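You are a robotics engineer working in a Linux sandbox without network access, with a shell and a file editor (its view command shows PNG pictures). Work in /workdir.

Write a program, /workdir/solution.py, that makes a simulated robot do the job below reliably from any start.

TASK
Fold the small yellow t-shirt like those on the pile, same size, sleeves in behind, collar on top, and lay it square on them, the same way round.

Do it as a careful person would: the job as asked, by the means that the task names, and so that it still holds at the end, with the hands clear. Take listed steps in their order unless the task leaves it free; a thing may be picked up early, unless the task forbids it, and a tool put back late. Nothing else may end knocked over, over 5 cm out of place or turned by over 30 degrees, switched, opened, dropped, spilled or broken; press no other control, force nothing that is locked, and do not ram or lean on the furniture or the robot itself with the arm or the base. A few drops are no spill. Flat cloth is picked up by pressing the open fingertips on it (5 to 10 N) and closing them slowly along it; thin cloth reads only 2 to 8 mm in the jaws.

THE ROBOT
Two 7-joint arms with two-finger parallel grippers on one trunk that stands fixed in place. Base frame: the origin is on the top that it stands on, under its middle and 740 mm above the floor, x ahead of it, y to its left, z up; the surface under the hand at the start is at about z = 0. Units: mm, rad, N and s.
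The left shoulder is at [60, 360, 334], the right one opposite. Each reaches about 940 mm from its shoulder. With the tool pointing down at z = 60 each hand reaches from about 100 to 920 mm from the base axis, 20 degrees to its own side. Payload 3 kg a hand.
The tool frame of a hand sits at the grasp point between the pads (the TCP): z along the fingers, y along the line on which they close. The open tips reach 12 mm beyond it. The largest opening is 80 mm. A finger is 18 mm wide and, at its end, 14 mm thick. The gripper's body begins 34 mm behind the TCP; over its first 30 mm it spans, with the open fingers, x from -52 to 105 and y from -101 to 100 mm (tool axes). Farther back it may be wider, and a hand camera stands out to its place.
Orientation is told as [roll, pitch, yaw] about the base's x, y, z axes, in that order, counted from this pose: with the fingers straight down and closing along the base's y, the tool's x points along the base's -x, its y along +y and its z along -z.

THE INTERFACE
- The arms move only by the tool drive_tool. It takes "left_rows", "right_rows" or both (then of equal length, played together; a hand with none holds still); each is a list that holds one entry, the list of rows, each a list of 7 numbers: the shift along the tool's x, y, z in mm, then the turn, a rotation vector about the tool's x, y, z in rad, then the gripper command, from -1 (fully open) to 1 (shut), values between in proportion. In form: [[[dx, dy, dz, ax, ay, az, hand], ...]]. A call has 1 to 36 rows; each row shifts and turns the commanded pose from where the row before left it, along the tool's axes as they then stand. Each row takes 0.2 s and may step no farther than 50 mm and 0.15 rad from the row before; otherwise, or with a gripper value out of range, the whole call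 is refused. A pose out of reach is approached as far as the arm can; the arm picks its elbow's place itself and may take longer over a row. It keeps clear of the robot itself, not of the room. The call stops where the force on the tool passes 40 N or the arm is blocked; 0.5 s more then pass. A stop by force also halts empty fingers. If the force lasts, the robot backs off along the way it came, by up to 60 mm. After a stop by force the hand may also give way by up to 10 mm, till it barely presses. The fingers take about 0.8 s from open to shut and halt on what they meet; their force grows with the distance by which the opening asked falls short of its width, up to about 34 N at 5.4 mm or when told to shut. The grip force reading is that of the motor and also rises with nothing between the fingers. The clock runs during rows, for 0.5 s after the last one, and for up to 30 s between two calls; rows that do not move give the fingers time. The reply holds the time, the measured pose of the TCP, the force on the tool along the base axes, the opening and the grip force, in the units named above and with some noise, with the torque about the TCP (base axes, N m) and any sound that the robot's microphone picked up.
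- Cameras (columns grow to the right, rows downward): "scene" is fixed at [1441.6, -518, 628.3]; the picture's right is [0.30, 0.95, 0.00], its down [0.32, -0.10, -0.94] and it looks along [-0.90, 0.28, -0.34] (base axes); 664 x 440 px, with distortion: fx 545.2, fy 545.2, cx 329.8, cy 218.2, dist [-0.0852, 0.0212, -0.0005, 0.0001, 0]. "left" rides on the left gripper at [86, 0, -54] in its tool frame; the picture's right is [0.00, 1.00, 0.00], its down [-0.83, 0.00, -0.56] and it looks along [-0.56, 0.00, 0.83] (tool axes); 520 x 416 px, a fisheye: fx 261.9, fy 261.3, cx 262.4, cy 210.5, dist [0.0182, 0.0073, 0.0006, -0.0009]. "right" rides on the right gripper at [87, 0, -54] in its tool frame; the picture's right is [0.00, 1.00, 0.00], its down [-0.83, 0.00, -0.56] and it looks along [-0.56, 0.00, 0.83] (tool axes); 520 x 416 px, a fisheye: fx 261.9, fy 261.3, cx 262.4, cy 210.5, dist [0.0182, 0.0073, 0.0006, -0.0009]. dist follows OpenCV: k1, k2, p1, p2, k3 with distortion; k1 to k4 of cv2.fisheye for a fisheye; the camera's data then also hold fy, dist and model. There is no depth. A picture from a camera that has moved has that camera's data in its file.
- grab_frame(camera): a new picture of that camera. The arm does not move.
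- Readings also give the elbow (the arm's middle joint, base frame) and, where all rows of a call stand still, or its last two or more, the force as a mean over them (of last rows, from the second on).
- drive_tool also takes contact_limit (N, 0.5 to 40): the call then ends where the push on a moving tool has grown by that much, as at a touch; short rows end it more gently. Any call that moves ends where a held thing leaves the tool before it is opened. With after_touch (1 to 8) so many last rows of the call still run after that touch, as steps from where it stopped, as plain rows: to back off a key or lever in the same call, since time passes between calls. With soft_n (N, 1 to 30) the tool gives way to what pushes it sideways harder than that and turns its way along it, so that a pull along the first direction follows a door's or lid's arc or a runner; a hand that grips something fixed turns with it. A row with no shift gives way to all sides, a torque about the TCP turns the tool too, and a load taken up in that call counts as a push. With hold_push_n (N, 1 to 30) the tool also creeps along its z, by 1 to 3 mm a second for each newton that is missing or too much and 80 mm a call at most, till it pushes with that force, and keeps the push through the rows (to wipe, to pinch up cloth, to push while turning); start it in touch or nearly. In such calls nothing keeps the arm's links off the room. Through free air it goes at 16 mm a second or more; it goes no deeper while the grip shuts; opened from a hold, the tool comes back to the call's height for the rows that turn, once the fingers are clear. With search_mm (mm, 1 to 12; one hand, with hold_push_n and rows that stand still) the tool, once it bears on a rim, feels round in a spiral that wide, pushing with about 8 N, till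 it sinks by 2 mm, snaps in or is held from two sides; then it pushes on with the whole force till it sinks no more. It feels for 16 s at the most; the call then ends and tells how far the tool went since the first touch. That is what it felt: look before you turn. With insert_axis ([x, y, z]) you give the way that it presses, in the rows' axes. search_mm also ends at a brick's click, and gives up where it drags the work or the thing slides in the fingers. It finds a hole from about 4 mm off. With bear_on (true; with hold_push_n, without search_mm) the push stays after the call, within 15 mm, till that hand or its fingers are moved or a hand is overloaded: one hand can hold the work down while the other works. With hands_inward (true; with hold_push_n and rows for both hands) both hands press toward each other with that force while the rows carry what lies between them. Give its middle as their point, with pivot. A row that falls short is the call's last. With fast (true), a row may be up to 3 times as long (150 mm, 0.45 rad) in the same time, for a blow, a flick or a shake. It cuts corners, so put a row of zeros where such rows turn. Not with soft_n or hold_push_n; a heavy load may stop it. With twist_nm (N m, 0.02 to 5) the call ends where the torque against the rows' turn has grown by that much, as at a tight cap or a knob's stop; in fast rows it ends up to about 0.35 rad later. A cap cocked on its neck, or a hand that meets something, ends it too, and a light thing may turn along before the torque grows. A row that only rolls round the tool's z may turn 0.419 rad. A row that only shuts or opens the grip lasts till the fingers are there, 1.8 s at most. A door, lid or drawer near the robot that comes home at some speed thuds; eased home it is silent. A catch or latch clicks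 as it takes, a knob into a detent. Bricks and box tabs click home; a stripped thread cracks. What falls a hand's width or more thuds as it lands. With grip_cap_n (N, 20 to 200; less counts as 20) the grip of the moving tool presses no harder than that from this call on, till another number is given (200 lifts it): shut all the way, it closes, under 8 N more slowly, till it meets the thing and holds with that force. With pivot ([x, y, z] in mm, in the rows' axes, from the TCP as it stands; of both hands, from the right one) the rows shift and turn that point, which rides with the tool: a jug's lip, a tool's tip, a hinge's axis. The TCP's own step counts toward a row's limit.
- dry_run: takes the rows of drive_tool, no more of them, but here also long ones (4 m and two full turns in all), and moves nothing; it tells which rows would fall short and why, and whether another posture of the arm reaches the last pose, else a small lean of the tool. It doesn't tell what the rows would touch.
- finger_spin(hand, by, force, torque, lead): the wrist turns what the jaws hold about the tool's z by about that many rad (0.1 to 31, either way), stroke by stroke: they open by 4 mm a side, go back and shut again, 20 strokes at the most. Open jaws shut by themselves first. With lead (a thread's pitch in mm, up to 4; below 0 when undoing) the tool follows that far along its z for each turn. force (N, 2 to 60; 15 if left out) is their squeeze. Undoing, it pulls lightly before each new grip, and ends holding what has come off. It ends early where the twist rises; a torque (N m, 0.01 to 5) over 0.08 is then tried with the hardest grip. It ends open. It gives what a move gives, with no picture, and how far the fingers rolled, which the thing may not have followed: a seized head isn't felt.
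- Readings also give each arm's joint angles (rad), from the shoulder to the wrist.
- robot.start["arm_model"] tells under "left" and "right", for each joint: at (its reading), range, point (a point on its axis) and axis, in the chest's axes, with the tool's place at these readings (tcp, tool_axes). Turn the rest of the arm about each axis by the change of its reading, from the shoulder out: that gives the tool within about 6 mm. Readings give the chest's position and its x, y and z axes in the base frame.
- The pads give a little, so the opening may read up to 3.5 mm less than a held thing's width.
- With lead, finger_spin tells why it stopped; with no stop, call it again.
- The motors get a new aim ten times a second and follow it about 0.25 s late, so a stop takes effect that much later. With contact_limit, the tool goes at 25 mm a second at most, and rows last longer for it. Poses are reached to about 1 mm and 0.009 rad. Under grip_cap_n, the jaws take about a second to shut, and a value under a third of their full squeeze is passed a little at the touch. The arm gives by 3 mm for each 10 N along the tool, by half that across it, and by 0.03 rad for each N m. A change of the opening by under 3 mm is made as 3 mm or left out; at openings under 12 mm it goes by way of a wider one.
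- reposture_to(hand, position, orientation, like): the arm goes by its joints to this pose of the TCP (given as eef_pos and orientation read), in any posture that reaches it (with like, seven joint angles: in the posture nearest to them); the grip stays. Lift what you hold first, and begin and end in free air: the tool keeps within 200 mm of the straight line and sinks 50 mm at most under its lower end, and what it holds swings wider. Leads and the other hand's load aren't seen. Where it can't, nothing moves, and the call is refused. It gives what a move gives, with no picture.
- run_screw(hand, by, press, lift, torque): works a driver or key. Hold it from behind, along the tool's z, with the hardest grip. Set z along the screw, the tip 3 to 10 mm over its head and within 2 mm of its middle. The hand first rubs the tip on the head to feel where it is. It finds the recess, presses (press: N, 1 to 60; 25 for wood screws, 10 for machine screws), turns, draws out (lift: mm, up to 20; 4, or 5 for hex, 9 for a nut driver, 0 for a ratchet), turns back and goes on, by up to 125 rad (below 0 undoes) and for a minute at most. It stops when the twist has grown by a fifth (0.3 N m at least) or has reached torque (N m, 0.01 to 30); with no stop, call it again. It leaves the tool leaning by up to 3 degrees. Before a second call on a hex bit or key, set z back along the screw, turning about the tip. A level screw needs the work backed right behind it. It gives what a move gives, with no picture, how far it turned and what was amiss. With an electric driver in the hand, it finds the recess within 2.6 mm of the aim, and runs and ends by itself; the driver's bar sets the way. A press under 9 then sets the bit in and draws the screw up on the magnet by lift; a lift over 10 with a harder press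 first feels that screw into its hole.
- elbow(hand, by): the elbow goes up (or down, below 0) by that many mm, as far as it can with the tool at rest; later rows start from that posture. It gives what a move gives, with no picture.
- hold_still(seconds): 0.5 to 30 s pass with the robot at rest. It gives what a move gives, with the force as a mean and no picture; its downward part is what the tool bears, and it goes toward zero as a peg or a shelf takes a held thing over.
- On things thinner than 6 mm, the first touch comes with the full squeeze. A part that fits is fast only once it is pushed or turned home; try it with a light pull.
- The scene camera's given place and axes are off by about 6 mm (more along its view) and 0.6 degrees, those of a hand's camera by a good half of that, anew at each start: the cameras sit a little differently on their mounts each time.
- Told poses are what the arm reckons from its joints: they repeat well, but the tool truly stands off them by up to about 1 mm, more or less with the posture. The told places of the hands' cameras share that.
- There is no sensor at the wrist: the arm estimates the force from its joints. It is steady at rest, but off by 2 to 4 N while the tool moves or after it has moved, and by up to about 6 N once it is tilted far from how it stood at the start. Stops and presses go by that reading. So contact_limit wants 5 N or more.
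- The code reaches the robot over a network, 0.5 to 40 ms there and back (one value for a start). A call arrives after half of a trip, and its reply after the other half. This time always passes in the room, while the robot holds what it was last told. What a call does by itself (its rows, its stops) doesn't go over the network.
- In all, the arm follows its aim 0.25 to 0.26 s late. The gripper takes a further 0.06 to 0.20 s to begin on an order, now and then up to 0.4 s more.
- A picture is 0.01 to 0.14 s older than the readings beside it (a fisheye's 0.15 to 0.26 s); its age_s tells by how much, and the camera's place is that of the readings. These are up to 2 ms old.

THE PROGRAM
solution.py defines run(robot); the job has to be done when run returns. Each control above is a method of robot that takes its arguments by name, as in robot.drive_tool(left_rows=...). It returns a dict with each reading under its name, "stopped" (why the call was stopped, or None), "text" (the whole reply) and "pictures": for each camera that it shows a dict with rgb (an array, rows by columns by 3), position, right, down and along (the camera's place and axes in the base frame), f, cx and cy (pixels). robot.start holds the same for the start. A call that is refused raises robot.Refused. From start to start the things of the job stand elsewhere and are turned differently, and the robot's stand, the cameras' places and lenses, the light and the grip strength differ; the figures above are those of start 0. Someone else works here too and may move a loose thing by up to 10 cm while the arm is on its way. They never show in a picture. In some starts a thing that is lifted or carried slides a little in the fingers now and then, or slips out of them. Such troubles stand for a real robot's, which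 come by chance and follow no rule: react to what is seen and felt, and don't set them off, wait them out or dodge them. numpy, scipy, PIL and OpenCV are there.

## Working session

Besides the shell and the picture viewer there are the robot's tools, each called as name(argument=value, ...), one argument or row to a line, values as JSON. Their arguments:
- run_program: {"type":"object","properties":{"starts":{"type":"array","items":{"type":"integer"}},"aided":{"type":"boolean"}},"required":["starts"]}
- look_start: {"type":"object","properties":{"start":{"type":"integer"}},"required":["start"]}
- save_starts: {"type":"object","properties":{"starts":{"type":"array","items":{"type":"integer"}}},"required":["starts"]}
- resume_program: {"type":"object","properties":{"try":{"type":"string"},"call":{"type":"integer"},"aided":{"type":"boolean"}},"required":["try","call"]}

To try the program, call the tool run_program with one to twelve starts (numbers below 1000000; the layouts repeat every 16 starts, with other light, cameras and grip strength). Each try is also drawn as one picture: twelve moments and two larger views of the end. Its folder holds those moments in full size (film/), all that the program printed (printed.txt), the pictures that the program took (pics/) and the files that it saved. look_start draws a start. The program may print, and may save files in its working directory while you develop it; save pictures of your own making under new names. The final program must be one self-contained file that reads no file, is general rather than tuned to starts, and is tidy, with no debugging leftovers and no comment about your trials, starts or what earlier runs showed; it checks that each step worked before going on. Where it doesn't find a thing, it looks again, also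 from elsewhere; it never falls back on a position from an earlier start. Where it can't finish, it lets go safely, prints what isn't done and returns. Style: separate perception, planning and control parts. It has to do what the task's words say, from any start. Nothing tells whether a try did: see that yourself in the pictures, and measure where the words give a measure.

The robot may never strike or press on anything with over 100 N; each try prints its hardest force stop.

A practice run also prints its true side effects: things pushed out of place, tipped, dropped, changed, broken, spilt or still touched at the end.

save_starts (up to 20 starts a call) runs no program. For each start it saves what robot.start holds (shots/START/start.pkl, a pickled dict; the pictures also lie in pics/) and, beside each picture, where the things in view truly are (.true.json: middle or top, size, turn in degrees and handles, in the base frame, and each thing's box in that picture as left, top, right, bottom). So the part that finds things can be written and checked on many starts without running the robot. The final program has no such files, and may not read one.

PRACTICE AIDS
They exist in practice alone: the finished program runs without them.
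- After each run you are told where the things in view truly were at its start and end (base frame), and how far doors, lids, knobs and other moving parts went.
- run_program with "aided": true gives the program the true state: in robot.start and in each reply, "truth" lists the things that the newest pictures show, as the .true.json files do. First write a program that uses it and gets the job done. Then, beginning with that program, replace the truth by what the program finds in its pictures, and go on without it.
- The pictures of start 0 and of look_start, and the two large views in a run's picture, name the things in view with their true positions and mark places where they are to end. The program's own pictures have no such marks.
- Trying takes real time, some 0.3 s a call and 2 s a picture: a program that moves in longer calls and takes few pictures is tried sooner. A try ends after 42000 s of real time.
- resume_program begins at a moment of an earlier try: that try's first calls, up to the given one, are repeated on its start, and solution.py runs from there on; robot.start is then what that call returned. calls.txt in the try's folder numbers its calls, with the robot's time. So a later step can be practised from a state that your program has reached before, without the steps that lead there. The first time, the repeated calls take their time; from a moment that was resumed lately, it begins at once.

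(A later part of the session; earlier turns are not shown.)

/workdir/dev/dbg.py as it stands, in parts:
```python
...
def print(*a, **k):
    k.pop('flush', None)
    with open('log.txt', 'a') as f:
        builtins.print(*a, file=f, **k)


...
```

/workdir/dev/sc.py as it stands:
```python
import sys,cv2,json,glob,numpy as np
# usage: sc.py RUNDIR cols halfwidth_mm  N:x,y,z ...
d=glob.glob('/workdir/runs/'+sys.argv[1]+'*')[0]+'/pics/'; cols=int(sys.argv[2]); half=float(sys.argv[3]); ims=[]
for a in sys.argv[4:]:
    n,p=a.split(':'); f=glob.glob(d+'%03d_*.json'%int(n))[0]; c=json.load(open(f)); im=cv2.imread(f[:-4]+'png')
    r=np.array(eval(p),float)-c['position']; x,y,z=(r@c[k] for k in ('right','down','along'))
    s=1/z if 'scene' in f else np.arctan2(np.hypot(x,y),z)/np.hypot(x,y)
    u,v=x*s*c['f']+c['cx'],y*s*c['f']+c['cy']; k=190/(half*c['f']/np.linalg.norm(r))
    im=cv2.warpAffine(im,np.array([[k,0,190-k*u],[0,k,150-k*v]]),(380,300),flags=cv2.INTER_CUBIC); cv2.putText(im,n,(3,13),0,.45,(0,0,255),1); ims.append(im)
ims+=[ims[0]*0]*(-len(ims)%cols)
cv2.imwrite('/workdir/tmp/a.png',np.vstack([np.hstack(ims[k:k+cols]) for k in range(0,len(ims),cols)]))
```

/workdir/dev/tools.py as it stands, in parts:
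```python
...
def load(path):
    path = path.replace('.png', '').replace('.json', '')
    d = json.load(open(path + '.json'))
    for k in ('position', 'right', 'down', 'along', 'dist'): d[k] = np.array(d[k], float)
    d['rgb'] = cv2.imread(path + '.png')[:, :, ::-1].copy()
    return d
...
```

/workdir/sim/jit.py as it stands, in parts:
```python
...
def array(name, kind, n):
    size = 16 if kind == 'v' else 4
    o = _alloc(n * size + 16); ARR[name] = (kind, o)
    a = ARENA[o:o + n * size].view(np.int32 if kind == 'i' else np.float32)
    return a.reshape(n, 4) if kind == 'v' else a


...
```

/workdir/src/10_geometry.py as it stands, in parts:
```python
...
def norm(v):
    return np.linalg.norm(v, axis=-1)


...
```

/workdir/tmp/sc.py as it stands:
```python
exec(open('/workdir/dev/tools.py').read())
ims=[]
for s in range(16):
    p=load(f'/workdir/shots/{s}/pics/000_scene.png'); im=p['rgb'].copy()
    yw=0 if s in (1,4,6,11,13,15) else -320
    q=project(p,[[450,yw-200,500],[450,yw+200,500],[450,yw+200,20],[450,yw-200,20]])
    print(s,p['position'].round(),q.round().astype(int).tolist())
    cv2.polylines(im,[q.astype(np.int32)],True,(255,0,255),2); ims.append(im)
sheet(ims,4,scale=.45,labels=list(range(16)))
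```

View /workdir/runs/022_start12/film.png

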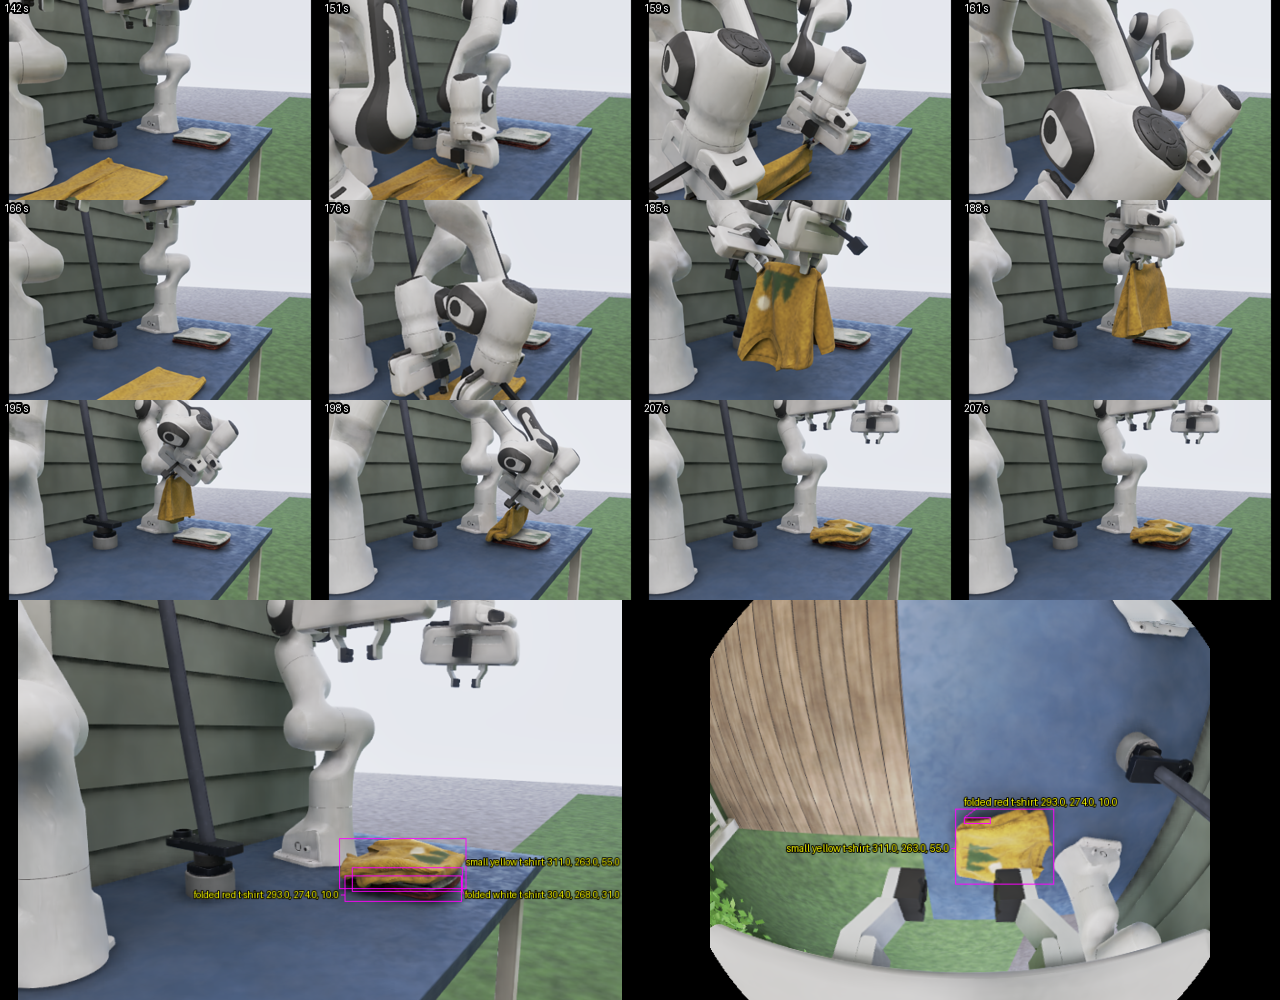

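```bash
cd /workdir; python3 dev/sc.py 022 4 190 118:330,-400,80 121:350,-400,60 126:390,-180,10 127:390,-400,10 137:390,-245,220 138:390,-245,200 140:390,-40,230 144:200,263,170 147:260,263,100 150:310,263,60 153:310,263,60 154:310,263,60
```

```text
(no output)
```

View /workdir/tmp/a.png

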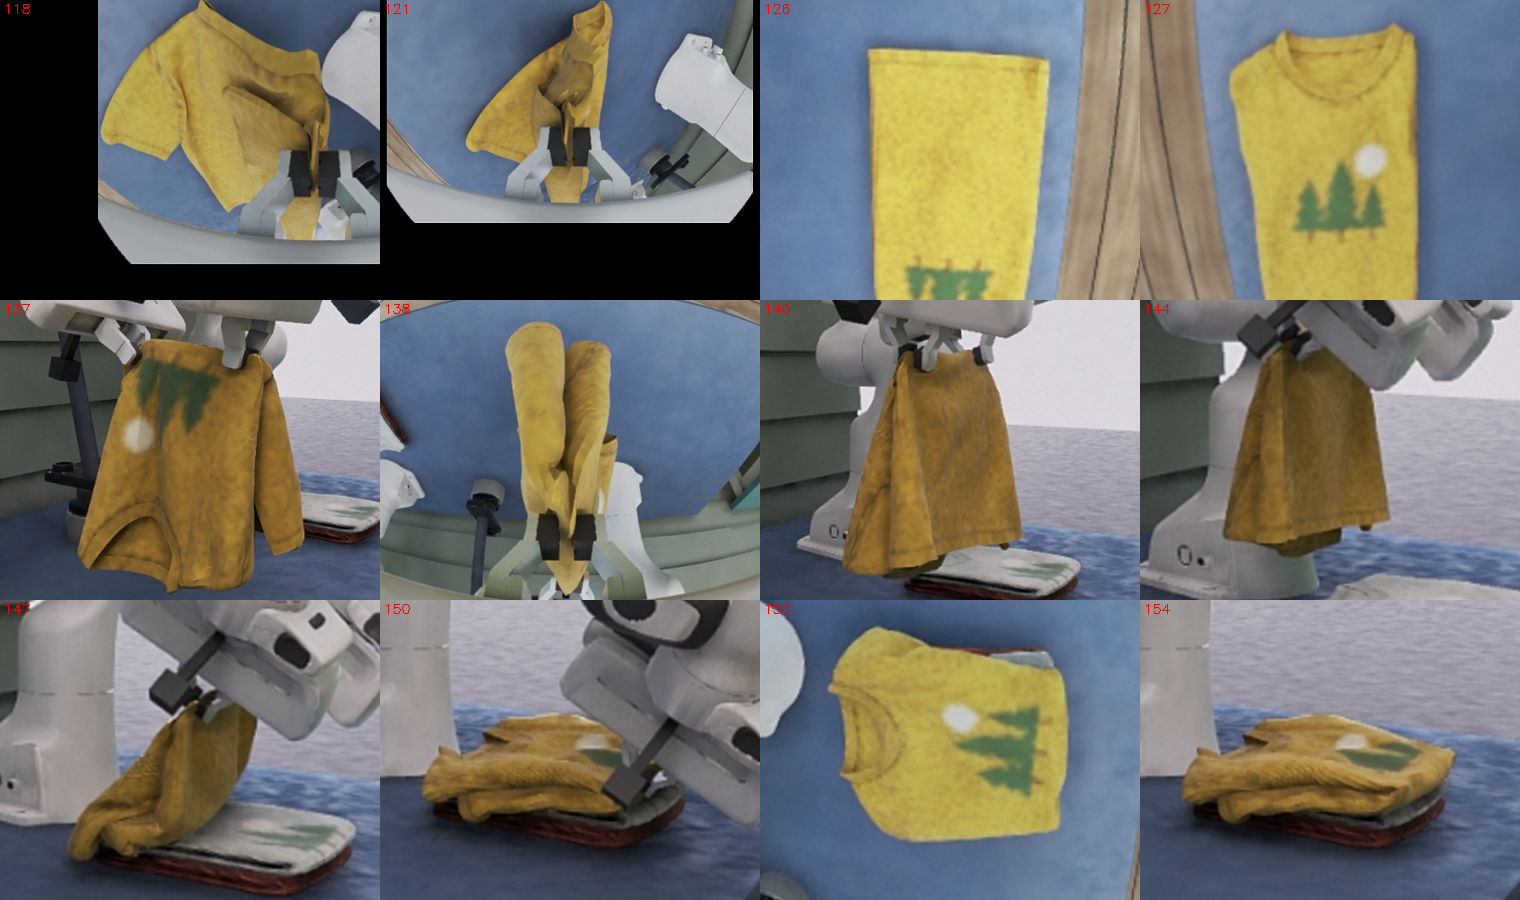

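```bash
cd /workdir; python3 dev/sc.py 022 3 120 137:390,-245,170 140:390,-40,170 144:200,263,130 138:440,-245,130 145:200,220,120 148:220,220,80; python3 -c "
import json;print(json.load(open('/workdir/runs/022_start12/pics/140_scene.json'))['position'])"; sed -n 1,80p sim/cloth.py | cut -c1-220
```

```text
[734.8, -694.0, 321.5]
"""A stand-in cloth (position-based, small steps) for trying out strategies offline."""
import os
import numpy as np, cv2
from scipy.spatial import Delaunay
from jit import array, kernel, macro

LAYERS = int(os.environ.get('LAYERS', 2))
STEP = float(os.environ.get('STEP', 23))
HALF = [(0, 0), (155, 0), (152, 244), (188, 236), (239, 306), (148, 380), (52, 418), (28, 406), (0, 403)]
OPEN_EDGE = {0, 3, 6, 7}


def build():
    pts, opens = [], []
    for k, (a, b) in enumerate(zip(HALF[:-1], HALF[1:])):
        a, b = np.array(a, float), np.array(b, float)
        n = max(1, int(round(np.linalg.norm(b - a) / STEP)))
        for i in range(n):
            pts.append(a + (b - a) * i / n); opens.append(k in OPEN_EDGE and (i > 0 or k == 0 or k - 1 in OPEN_EDGE))
    pts.append(np.array(HALF[-1], float)); opens.append(True)
    ring = np.array(pts + [p * [-1, 1] for p in pts[-2:0:-1]]); opens = np.array(opens + opens[-2:0:-1])
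    poly = ring.astype(np.float32).reshape(-1, 1, 2)
    rng = np.random.default_rng(1); inner = []
    for r, u in enumerate(np.arange(STEP * .87, 415, STEP * .87)):
        for v in np.arange(-12, 13) * STEP + (r % 2) * STEP / 2:
            if cv2.pointPolygonTest(poly, (float(v), float(u)), True) > STEP * .55: inner.append((v, u))
    uv = np.vstack([ring, inner]); nb = len(ring)
    for it in range(6):
        tri = Delaunay(uv).simplices
        tri = tri[[cv2.pointPolygonTest(poly, tuple(map(float, c)), True) > 1.5 for c in uv[tri].mean(1)]]
        acc, cnt = np.zeros_like(uv), np.zeros(len(uv))
        for i in range(3):
            np.add.at(acc, tri[:, i], uv[tri].mean(1)); np.add.at(cnt, tri[:, i], 1)
        if it < 5: uv[nb:] = (acc / np.maximum(cnt, 1)[:, None])[nb:]
    a, b, c = (uv[tri[:, i]] for i in range(3))
    flip = (b - a)[:, 0] * (c - a)[:, 1] - (b - a)[:, 1] * (c - a)[:, 0] < 0
    tri[flip] = tri[flip][:, ::-1]
    side = np.zeros(len(uv)); tside = np.ones(len(tri))
    if LAYERS == 2:
        free = np.r_[opens, np.ones(len(uv) - nb, bool)]
        twin = np.arange(len(uv)); twin[free] = len(uv) + np.arange(free.sum())
        side = np.r_[free * 1., -np.ones(free.sum())]
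        back = twin[tri][:, ::-1]; back = back[(back >= len(uv)).any(1)]
        uv = np.vstack([uv, uv[free]]); tside = np.r_[tside, -np.ones(len(back))]; tri = np.vstack([tri, back])
    edges = {}
    for t, (a, b, c) in enumerate(tri):
        for i, j, k in ((a, b, c), (b, c, a), (c, a, b)): edges.setdefault((min(i, j), max(i, j)), []).append((k, tside[t]))
    bends, weights = [], []
    for (i, j), o in edges.items():
        for s in (1, -1):
            q = [k for k, f in o if f == s]
            if len(q) == 2:
                P = uv[[i, j, q[0], q[1]]]
                cot = lambda u, v: (u @ v) / abs(u[0] * v[1] - u[1] * v[0])
                e0, e1, e2, e3, e4 = P[1] - P[0], P[2] - P[0], P[3] - P[0], P[2] - P[1], P[3] - P[1]
                c1, c2, c3, c4 = cot(e0, e1), cot(e0, e2), cot(-e0, e3), cot(-e0, e4)
                area = (abs(e0[0] * e1[1] - e0[1] * e1[0]) + abs(e0[0] * e2[1] - e0[1] * e2[0])) / 2
                bends.append((i, j, q[0], q[1])); weights.append(np.array([c3 + c4, c1 + c2, -c1 - c3, -c2 - c4]) / np.sqrt(area))
    return uv, side, tri, tside, np.array(list(edges)), np.array(bends), np.array(weights)


UV, SIDE, TRIS, TSIDE, EDGES, BENDS, BWEIGHT = build()
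NV, NT, NE, NB = len(UV), len(TRIS), len(EDGES), len(BENDS)
NE2, NB4, MAXC = 2 * NE, 4 * NB, 120000
X, P, V, GOAL = (array(n, 'v', NV) for n in ('X', 'P', 'V', 'GOAL'))
W = array('W', 'f', NV)
E = array('E', 'i', NE2); E[:] = EDGES.ravel()
L = array('L', 'f', NE2); L[::2] = np.linalg.norm(UV[EDGES[:, 0]] - UV[EDGES[:, 1]], axis=1)
T = array('T', 'i', 3 * NT); T[:] = TRIS.ravel()
B = array('B', 'i', NB4); B[:] = BENDS.ravel()
BW = array('BW', 'f', NB4); BW[:] = BWEIGHT.ravel()
LO, HI = array('LO', 'v', NE + NT + NV), array('HI', 'v', NE + NT + NV)
ORD = array('ORD', 'i', NE + NT + NV); KLO = array('KLO', 'f', NE + NT + NV); KHI = array('KHI', 'f', NE + NT + NV)
SLO, SHI = array('SLO', 'v', NE + NT + NV), array('SHI', 'v', NE + NT + NV)
CVT, CEE = array('CVT', 'i', 2 * MAXC), array('CEE', 'i', 2 * MAXC)
MVT, MEE = array('MVT', 'i', NV * NT), array('MEE', 'i', NE * NE)
CI, CW, CN = array('CI', 'i', 4 * MAXC), array('CW', 'f', 4 * MAXC), array('CN', 'v', 4 * MAXC)
N = array('N', 'i', 16)            # 0 vt candidates, 1 ee candidates, 2 contacts, 3 stamp, 4 substeps left to the goal, 5 boxes
Q = array('Q', 'f', 16)            # 0 thickness, 1 mu cloth, 2 mu table, 3 bend, 4 air, 5 margin
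BOXES = array('BOXES', 'v', 16)    # centre, half size, x axis, y axis
```

View /workdir/tmp/a.png

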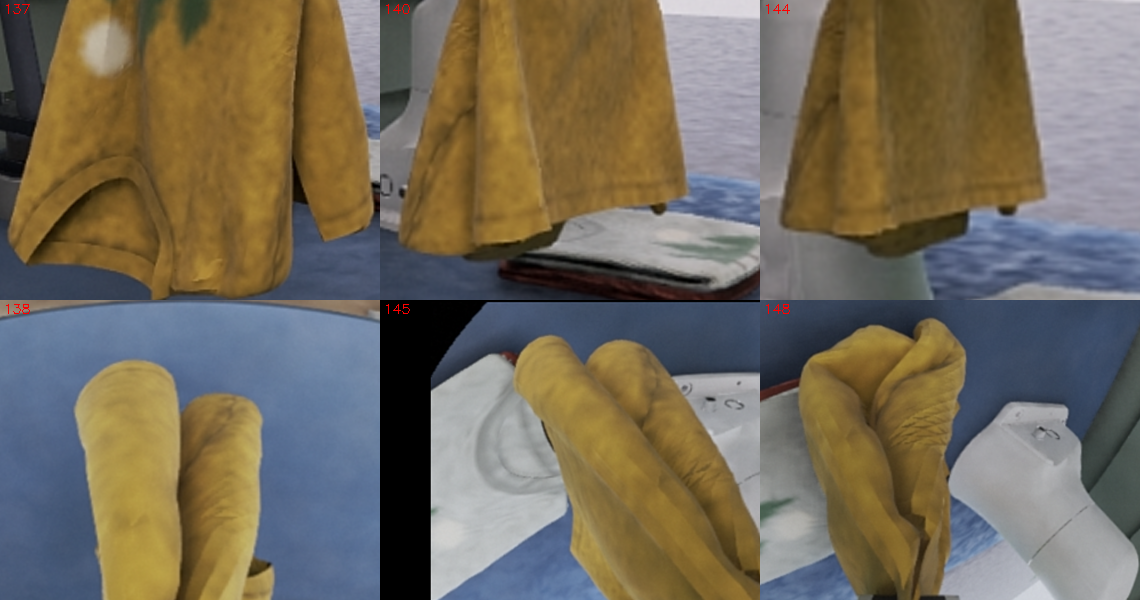

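```bash
cd /workdir; python3 - <<'EOF'
import json,numpy as np
def ray(n,p,uv,half=120):
    import glob
    c=json.load(open(glob.glob('/workdir/runs/022_start12/pics/%d_*.json'%n)[0])); r=np.array(p,float)-c['position']; x,y,z=(r@c[k] for k in ('right','down','along'))
    u,v=x/z*c['f']+c['cx'],y/z*c['f']+c['cy']; k=190/(half*c['f']/np.linalg.norm(r))
    U,V=u+(uv[0]-190)/k,v+(uv[1]-150)/k
    return np.array(c['position']),np.array(c['along'])+np.array(c['right'])*(U-c['cx'])/c['f']+np.array(c['down'])*(V-c['cy'])/c['f']
for name,uv in (('panelR',(550-380,228)),('panelL',(690-380,195)),('flap',(475-380,245)),('shoulder',(402-380,245))):
    o,d=ray(140,(390,-40,170),uv)
    print(name,[ (o+d*(x-o[0])/d[0]).round().tolist() for x in (350,380,410,440)])
EOF
sed -n '/^def material/,$p' sim/cloth.py | cut -c1-200 | head -150
```

```text
panelR [[350.0, 9.0, 103.0], [380.0, -46.0, 120.0], [410.0, -101.0, 137.0], [440.0, -156.0, 154.0]]
panelL [[350.0, 257.0, 76.0], [380.0, 183.0, 95.0], [410.0, 108.0, 114.0], [440.0, 34.0, 133.0]]
flap [[350.0, -87.0, 114.0], [380.0, -135.0, 130.0], [410.0, -182.0, 146.0], [440.0, -229.0, 162.0]]
shoulder [[350.0, -164.0, 132.0], [380.0, -206.0, 147.0], [410.0, -247.0, 161.0], [440.0, -288.0, 176.0]]
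def material(bend_len=20., mu=0.5, table=0.7, air=2.0, thick=None, squeeze=0.01):
    Q[0] = thick or (2.0 if LAYERS == 2 else 4.0); Q[1] = mu; Q[2] = table; Q[4] = air; Q[5] = Q[0] + 7
    area = cv2.contourArea(np.array(HALF, np.float32)) * 2 * LAYERS / NV
    Q[3] = bend_len ** 3 * 9810 / area * DT * DT
    Q[6] = 0.6; Q[7] = squeeze; Q[8] = 14


def set_boxes(boxes):
    for k, (centre, half, yaw) in enumerate(boxes):
        BOXES[4 * k:4 * k + 4, :3] = [centre, half, (np.cos(yaw), np.sin(yaw), 0), (-np.sin(yaw), np.cos(yaw), 0)]
    N[5] = 4 * len(boxes)


def advance(blocks):
    """blocks of 20 ms; pinned points arrive at GOAL at the end"""
    N[4] = 20 * blocks
    for b in range(blocks):
        boxes()
        ax = int(np.argmax(np.ptp(X[:, :3], axis=0)))
        order = np.r_[np.argsort(LO[:NE, ax]), NE + np.argsort(LO[NE:, ax])]
        SLO[:], SHI[:] = LO[order], HI[order]; KLO[:], KHI[:] = SLO[:, ax], SHI[:, ax]
        order[NE:] -= NE; ORD[:] = order
        broad()
        for k in range(5):
            narrow(); steps()


def place(points):
    X[:] = 0; X[:, :3] = points; V[:] = 0; W[:] = 1; N[3] += 5


def flat(centre, yaw, up=1):
    """yaw: heading of the collar"""
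    u = np.array([np.cos(yaw), np.sin(yaw)]); v = np.array([u[1], -u[0]]) * up
    place(np.column_stack([centre + (UV[:, 1:] - 207) * u + UV[:, :1] * v, Q[0] * (0.5 if LAYERS == 1 else 1) + SIDE * up * Q[0] / 2 + 0.2]))


def vertex(v, u):
    return int(np.argmin(np.linalg.norm(UV - [v, u], axis=1) - 0.01 * SIDE))


KEYS = [vertex(-155, 0), vertex(155, 0), vertex(239, 306), vertex(-239, 306), vertex(0, 403)]
material(); set_boxes([((0, 0, -500), (3000, 3000, 500), 0)])

# ---- drawing
MAXPX = 850 * 440
SCR = array('SCR', 'v', NV); ZB = array('ZB', 'f', MAXPX); TID = array('TID', 'i', MAXPX); BARY = array('BARY', 'v', MAXPX); DIM = array('DIM', 'i', 2)


@kernel
def raster():
    for t in range(NT):
        a = SCR[T[3 * t]]
        b = SCR[T[3 * t + 1]]
        c = SCR[T[3 * t + 2]]
        lo = min(min(a, b), c)
        hi = max(max(a, b), c)
        if lo.z < 0.0:
            continue
        e1 = b - a
        e2 = c - a
        det = e1.x * e2.y - e1.y * e2.x
        if abs(det) < 1e-4:
            continue
        x0 = int(max(lo.x, 0.0))
        x1 = int(min(hi.x + 1.0, float(DIM[1])))
        y1 = int(min(hi.y + 1.0, float(DIM[0])))
        for y in range(int(max(lo.y, 0.0)), y1):
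            ry = float(y) - a.y
            for x in range(x0, x1):
                rx = float(x) - a.x
                wb = (rx * e2.y - ry * e2.x) / det
                wc = (e1.x * ry - e1.y * rx) / det
                if wb >= -0.001 and wc >= -0.001 and wb + wc <= 1.001:
                    z = a.z + wb * e1.z + wc * e2.z
                    p = y * DIM[1] + x
                    if z < ZB[p]:
                        ZB[p] = z
                        TID[p] = t
                        BARY[p] = vec(1., 0., 0.) * (1.0 - wb - wc) + vec(0., 1., 0.) * wb + vec(0., 0., 1.) * wc


TEX = np.zeros((2, 430, 480, 3), np.float32); TEX[:] = (200, 160, 45)
for cx, top_u in ((-24, 278), (0, 292), (24, 270)):
    cv2.fillConvexPoly(TEX[0], np.array([[240 + cx - 19, 218], [240 + cx + 19, 218], [240 + cx, top_u]]), (70, 115, 65))
cv2.circle(TEX[0], (240 + 30, 305), 15, (225, 220, 205), -1)


def draw(screen, eye, shape):
    """screen: (column, row, depth) of each vertex. Gives mask, colours and depths of the cloth's pixels."""
    n = shape[0] * shape[1]; SCR[:, :3] = screen; DIM[:] = shape; ZB[:n] = 1e9; raster()
    m = ZB[:n] < 1e9; t = TID[:n][m]; w = BARY[:n, :3][m]
    x = X[:, :3].astype(float); fn = np.cross(x[TRIS[:, 1]] - x[TRIS[:, 0]], x[TRIS[:, 2]] - x[TRIS[:, 0]]); fn /= np.linalg.norm(fn, axis=1)[:, None] + 1e-9
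    outer = ((eye - x[TRIS[:, 0]]) * fn).sum(1) > 0
    vn = np.zeros((NV, 3))
    for i in range(3): np.add.at(vn, TRIS[:, i], fn * TSIDE[:, None])
    vn /= np.linalg.norm(vn, axis=1)[:, None] + 1e-9
    pn = (vn[TRIS[t]] * w[:, :, None]).sum(1) * (TSIDE * np.where(outer, 1, -1))[t][:, None]
    uv = (UV[TRIS[t]] * w[:, :, None]).sum(1)
    col = TEX[np.where(outer[t] & (TSIDE[t] > 0), 0, 1), np.clip(uv[:, 1], 0, 429).astype(int), np.clip(uv[:, 0] + 240, 0, 479).astype(int)]
    depth = np.where(m, ZB[:n], 0).reshape(shape).astype(np.float32); mm = m.reshape(shape).astype(np.float32)
    soft = cv2.GaussianBlur(depth, (0, 0), 2.5) / (cv2.GaussianBlur(mm, (0, 0), 2.5) + 1e-6)
    dark = np.clip(1 - 0.09 * np.maximum(depth - soft, 0), 0.55, 1).ravel()[m]
    return m.reshape(shape), col * ((0.6 + 0.42 * np.clip(pn @ [0.3, 0.3, 0.9], 0, 1)) * dark)[:, None], ZB[:n][m].copy()


def top_view(centre=None, size=700, res=2.0, keys=True, view=0):
    x = X[:, :3].astype(float)
    if view: x = x[:, [2, 1, 0]] * [-1, 1, 1]
    c = (x.min(0) + x.max(0))[:2] / 2 if centre is None else np.array(centre); n = int(size / res)
    scr = np.column_stack([(x[:, 1] - c[1]) / res + n / 2, (x[:, 0] - c[0]) / res + n / 2, 2000 - x[:, 2]])
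    m, col, _ = draw(scr, np.array([1e5, 0, 0] if view else [0, 0, 1e5]), (n, n))
    im = np.zeros((n, n, 3), np.uint8); im[:] = (100, 125, 170); im[m] = col
    if keys:
        for k, name in zip(KEYS, ('H1', 'H2', 'S1', 'S2', 'N')):
            p = tuple(int(v) for v in scr[k, :2]); cv2.circle(im, p, 2, (0, 0, 0), -1); cv2.putText(im, name, p, 0, 0.4, (0, 0, 0), 1)
    return im


def sheet(ims, cols, labels=None, scale=1.0, out='/workdir/tmp/a.png'):
    ims = [cv2.resize(i, None, fx=scale, fy=scale, interpolation=cv2.INTER_AREA) for i in ims]
    h, w = max(i.shape[0] for i in ims), max(i.shape[1] for i in ims); S = np.zeros((-(-len(ims) // cols) * h, cols * w, 3), np.uint8)
    for n, i in enumerate(ims):
        r, c = divmod(n, cols); S[r * h:r * h + i.shape[0], c * w:c * w + i.shape[1]] = i
        if labels: cv2.putText(S, str(labels[n]), (c * w + 3, r * h + 13), 0, 0.42, (255, 255, 255), 1)
    cv2.imwrite(out, S[:, :, ::-1])


# ---- fingers
def layers_above(points):
    x = X[:, :3].astype(float); a, b, c = (x[TRIS[:, i]] for i in range(3))
    e1, e2 = b - a, c - a; det = e1[:, 0] * e2[:, 1] - e1[:, 1] * e2[:, 0] + 1e-9
    r = points[:, None] - a
    wb = (r[..., 0] * e2[:, 1] - r[..., 1] * e2[:, 0]) / det; wc = (e1[:, 0] * r[..., 1] - e1[:, 1] * r[..., 0]) / det
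    return ((wb > 0) & (wc > 0) & (wb + wc < 1) & (wb * e1[:, 2] + wc * e2[:, 2] > r[..., 2] + 0.3)).sum(1)


def layers_at(xy, floor=-5.):
    return int(layers_above(np.array([[xy[0], xy[1], floor]]))[0])


class Grip:
    """Cloth points pinned to a tool frame (columns: across, closing, along the fingers)."""
    def __init__(s): s.idx = np.zeros(0, int); s.local = np.zeros((0, 3)); s.layers = 0

    def take(s, pos, frame, gap, most=4):
        x = X[:, :3].astype(float); loc = (x - pos) @ frame
        near = np.flatnonzero((abs(loc[:, 0]) < 13) & (abs(loc[:, 1]) < gap / 2 + 3) & (W > 0) & (loc[:, 2] < 45) & (loc[:, 2] > -60))
        count = max(layers_at((pos + frame[:, 1] * k * gap / 2 + frame[:, 2] * 12)[:2]) for k in (-1, -.5, 0, .5, 1))
        if len(near) and count: near = near[layers_above(x[near]) < most]
```

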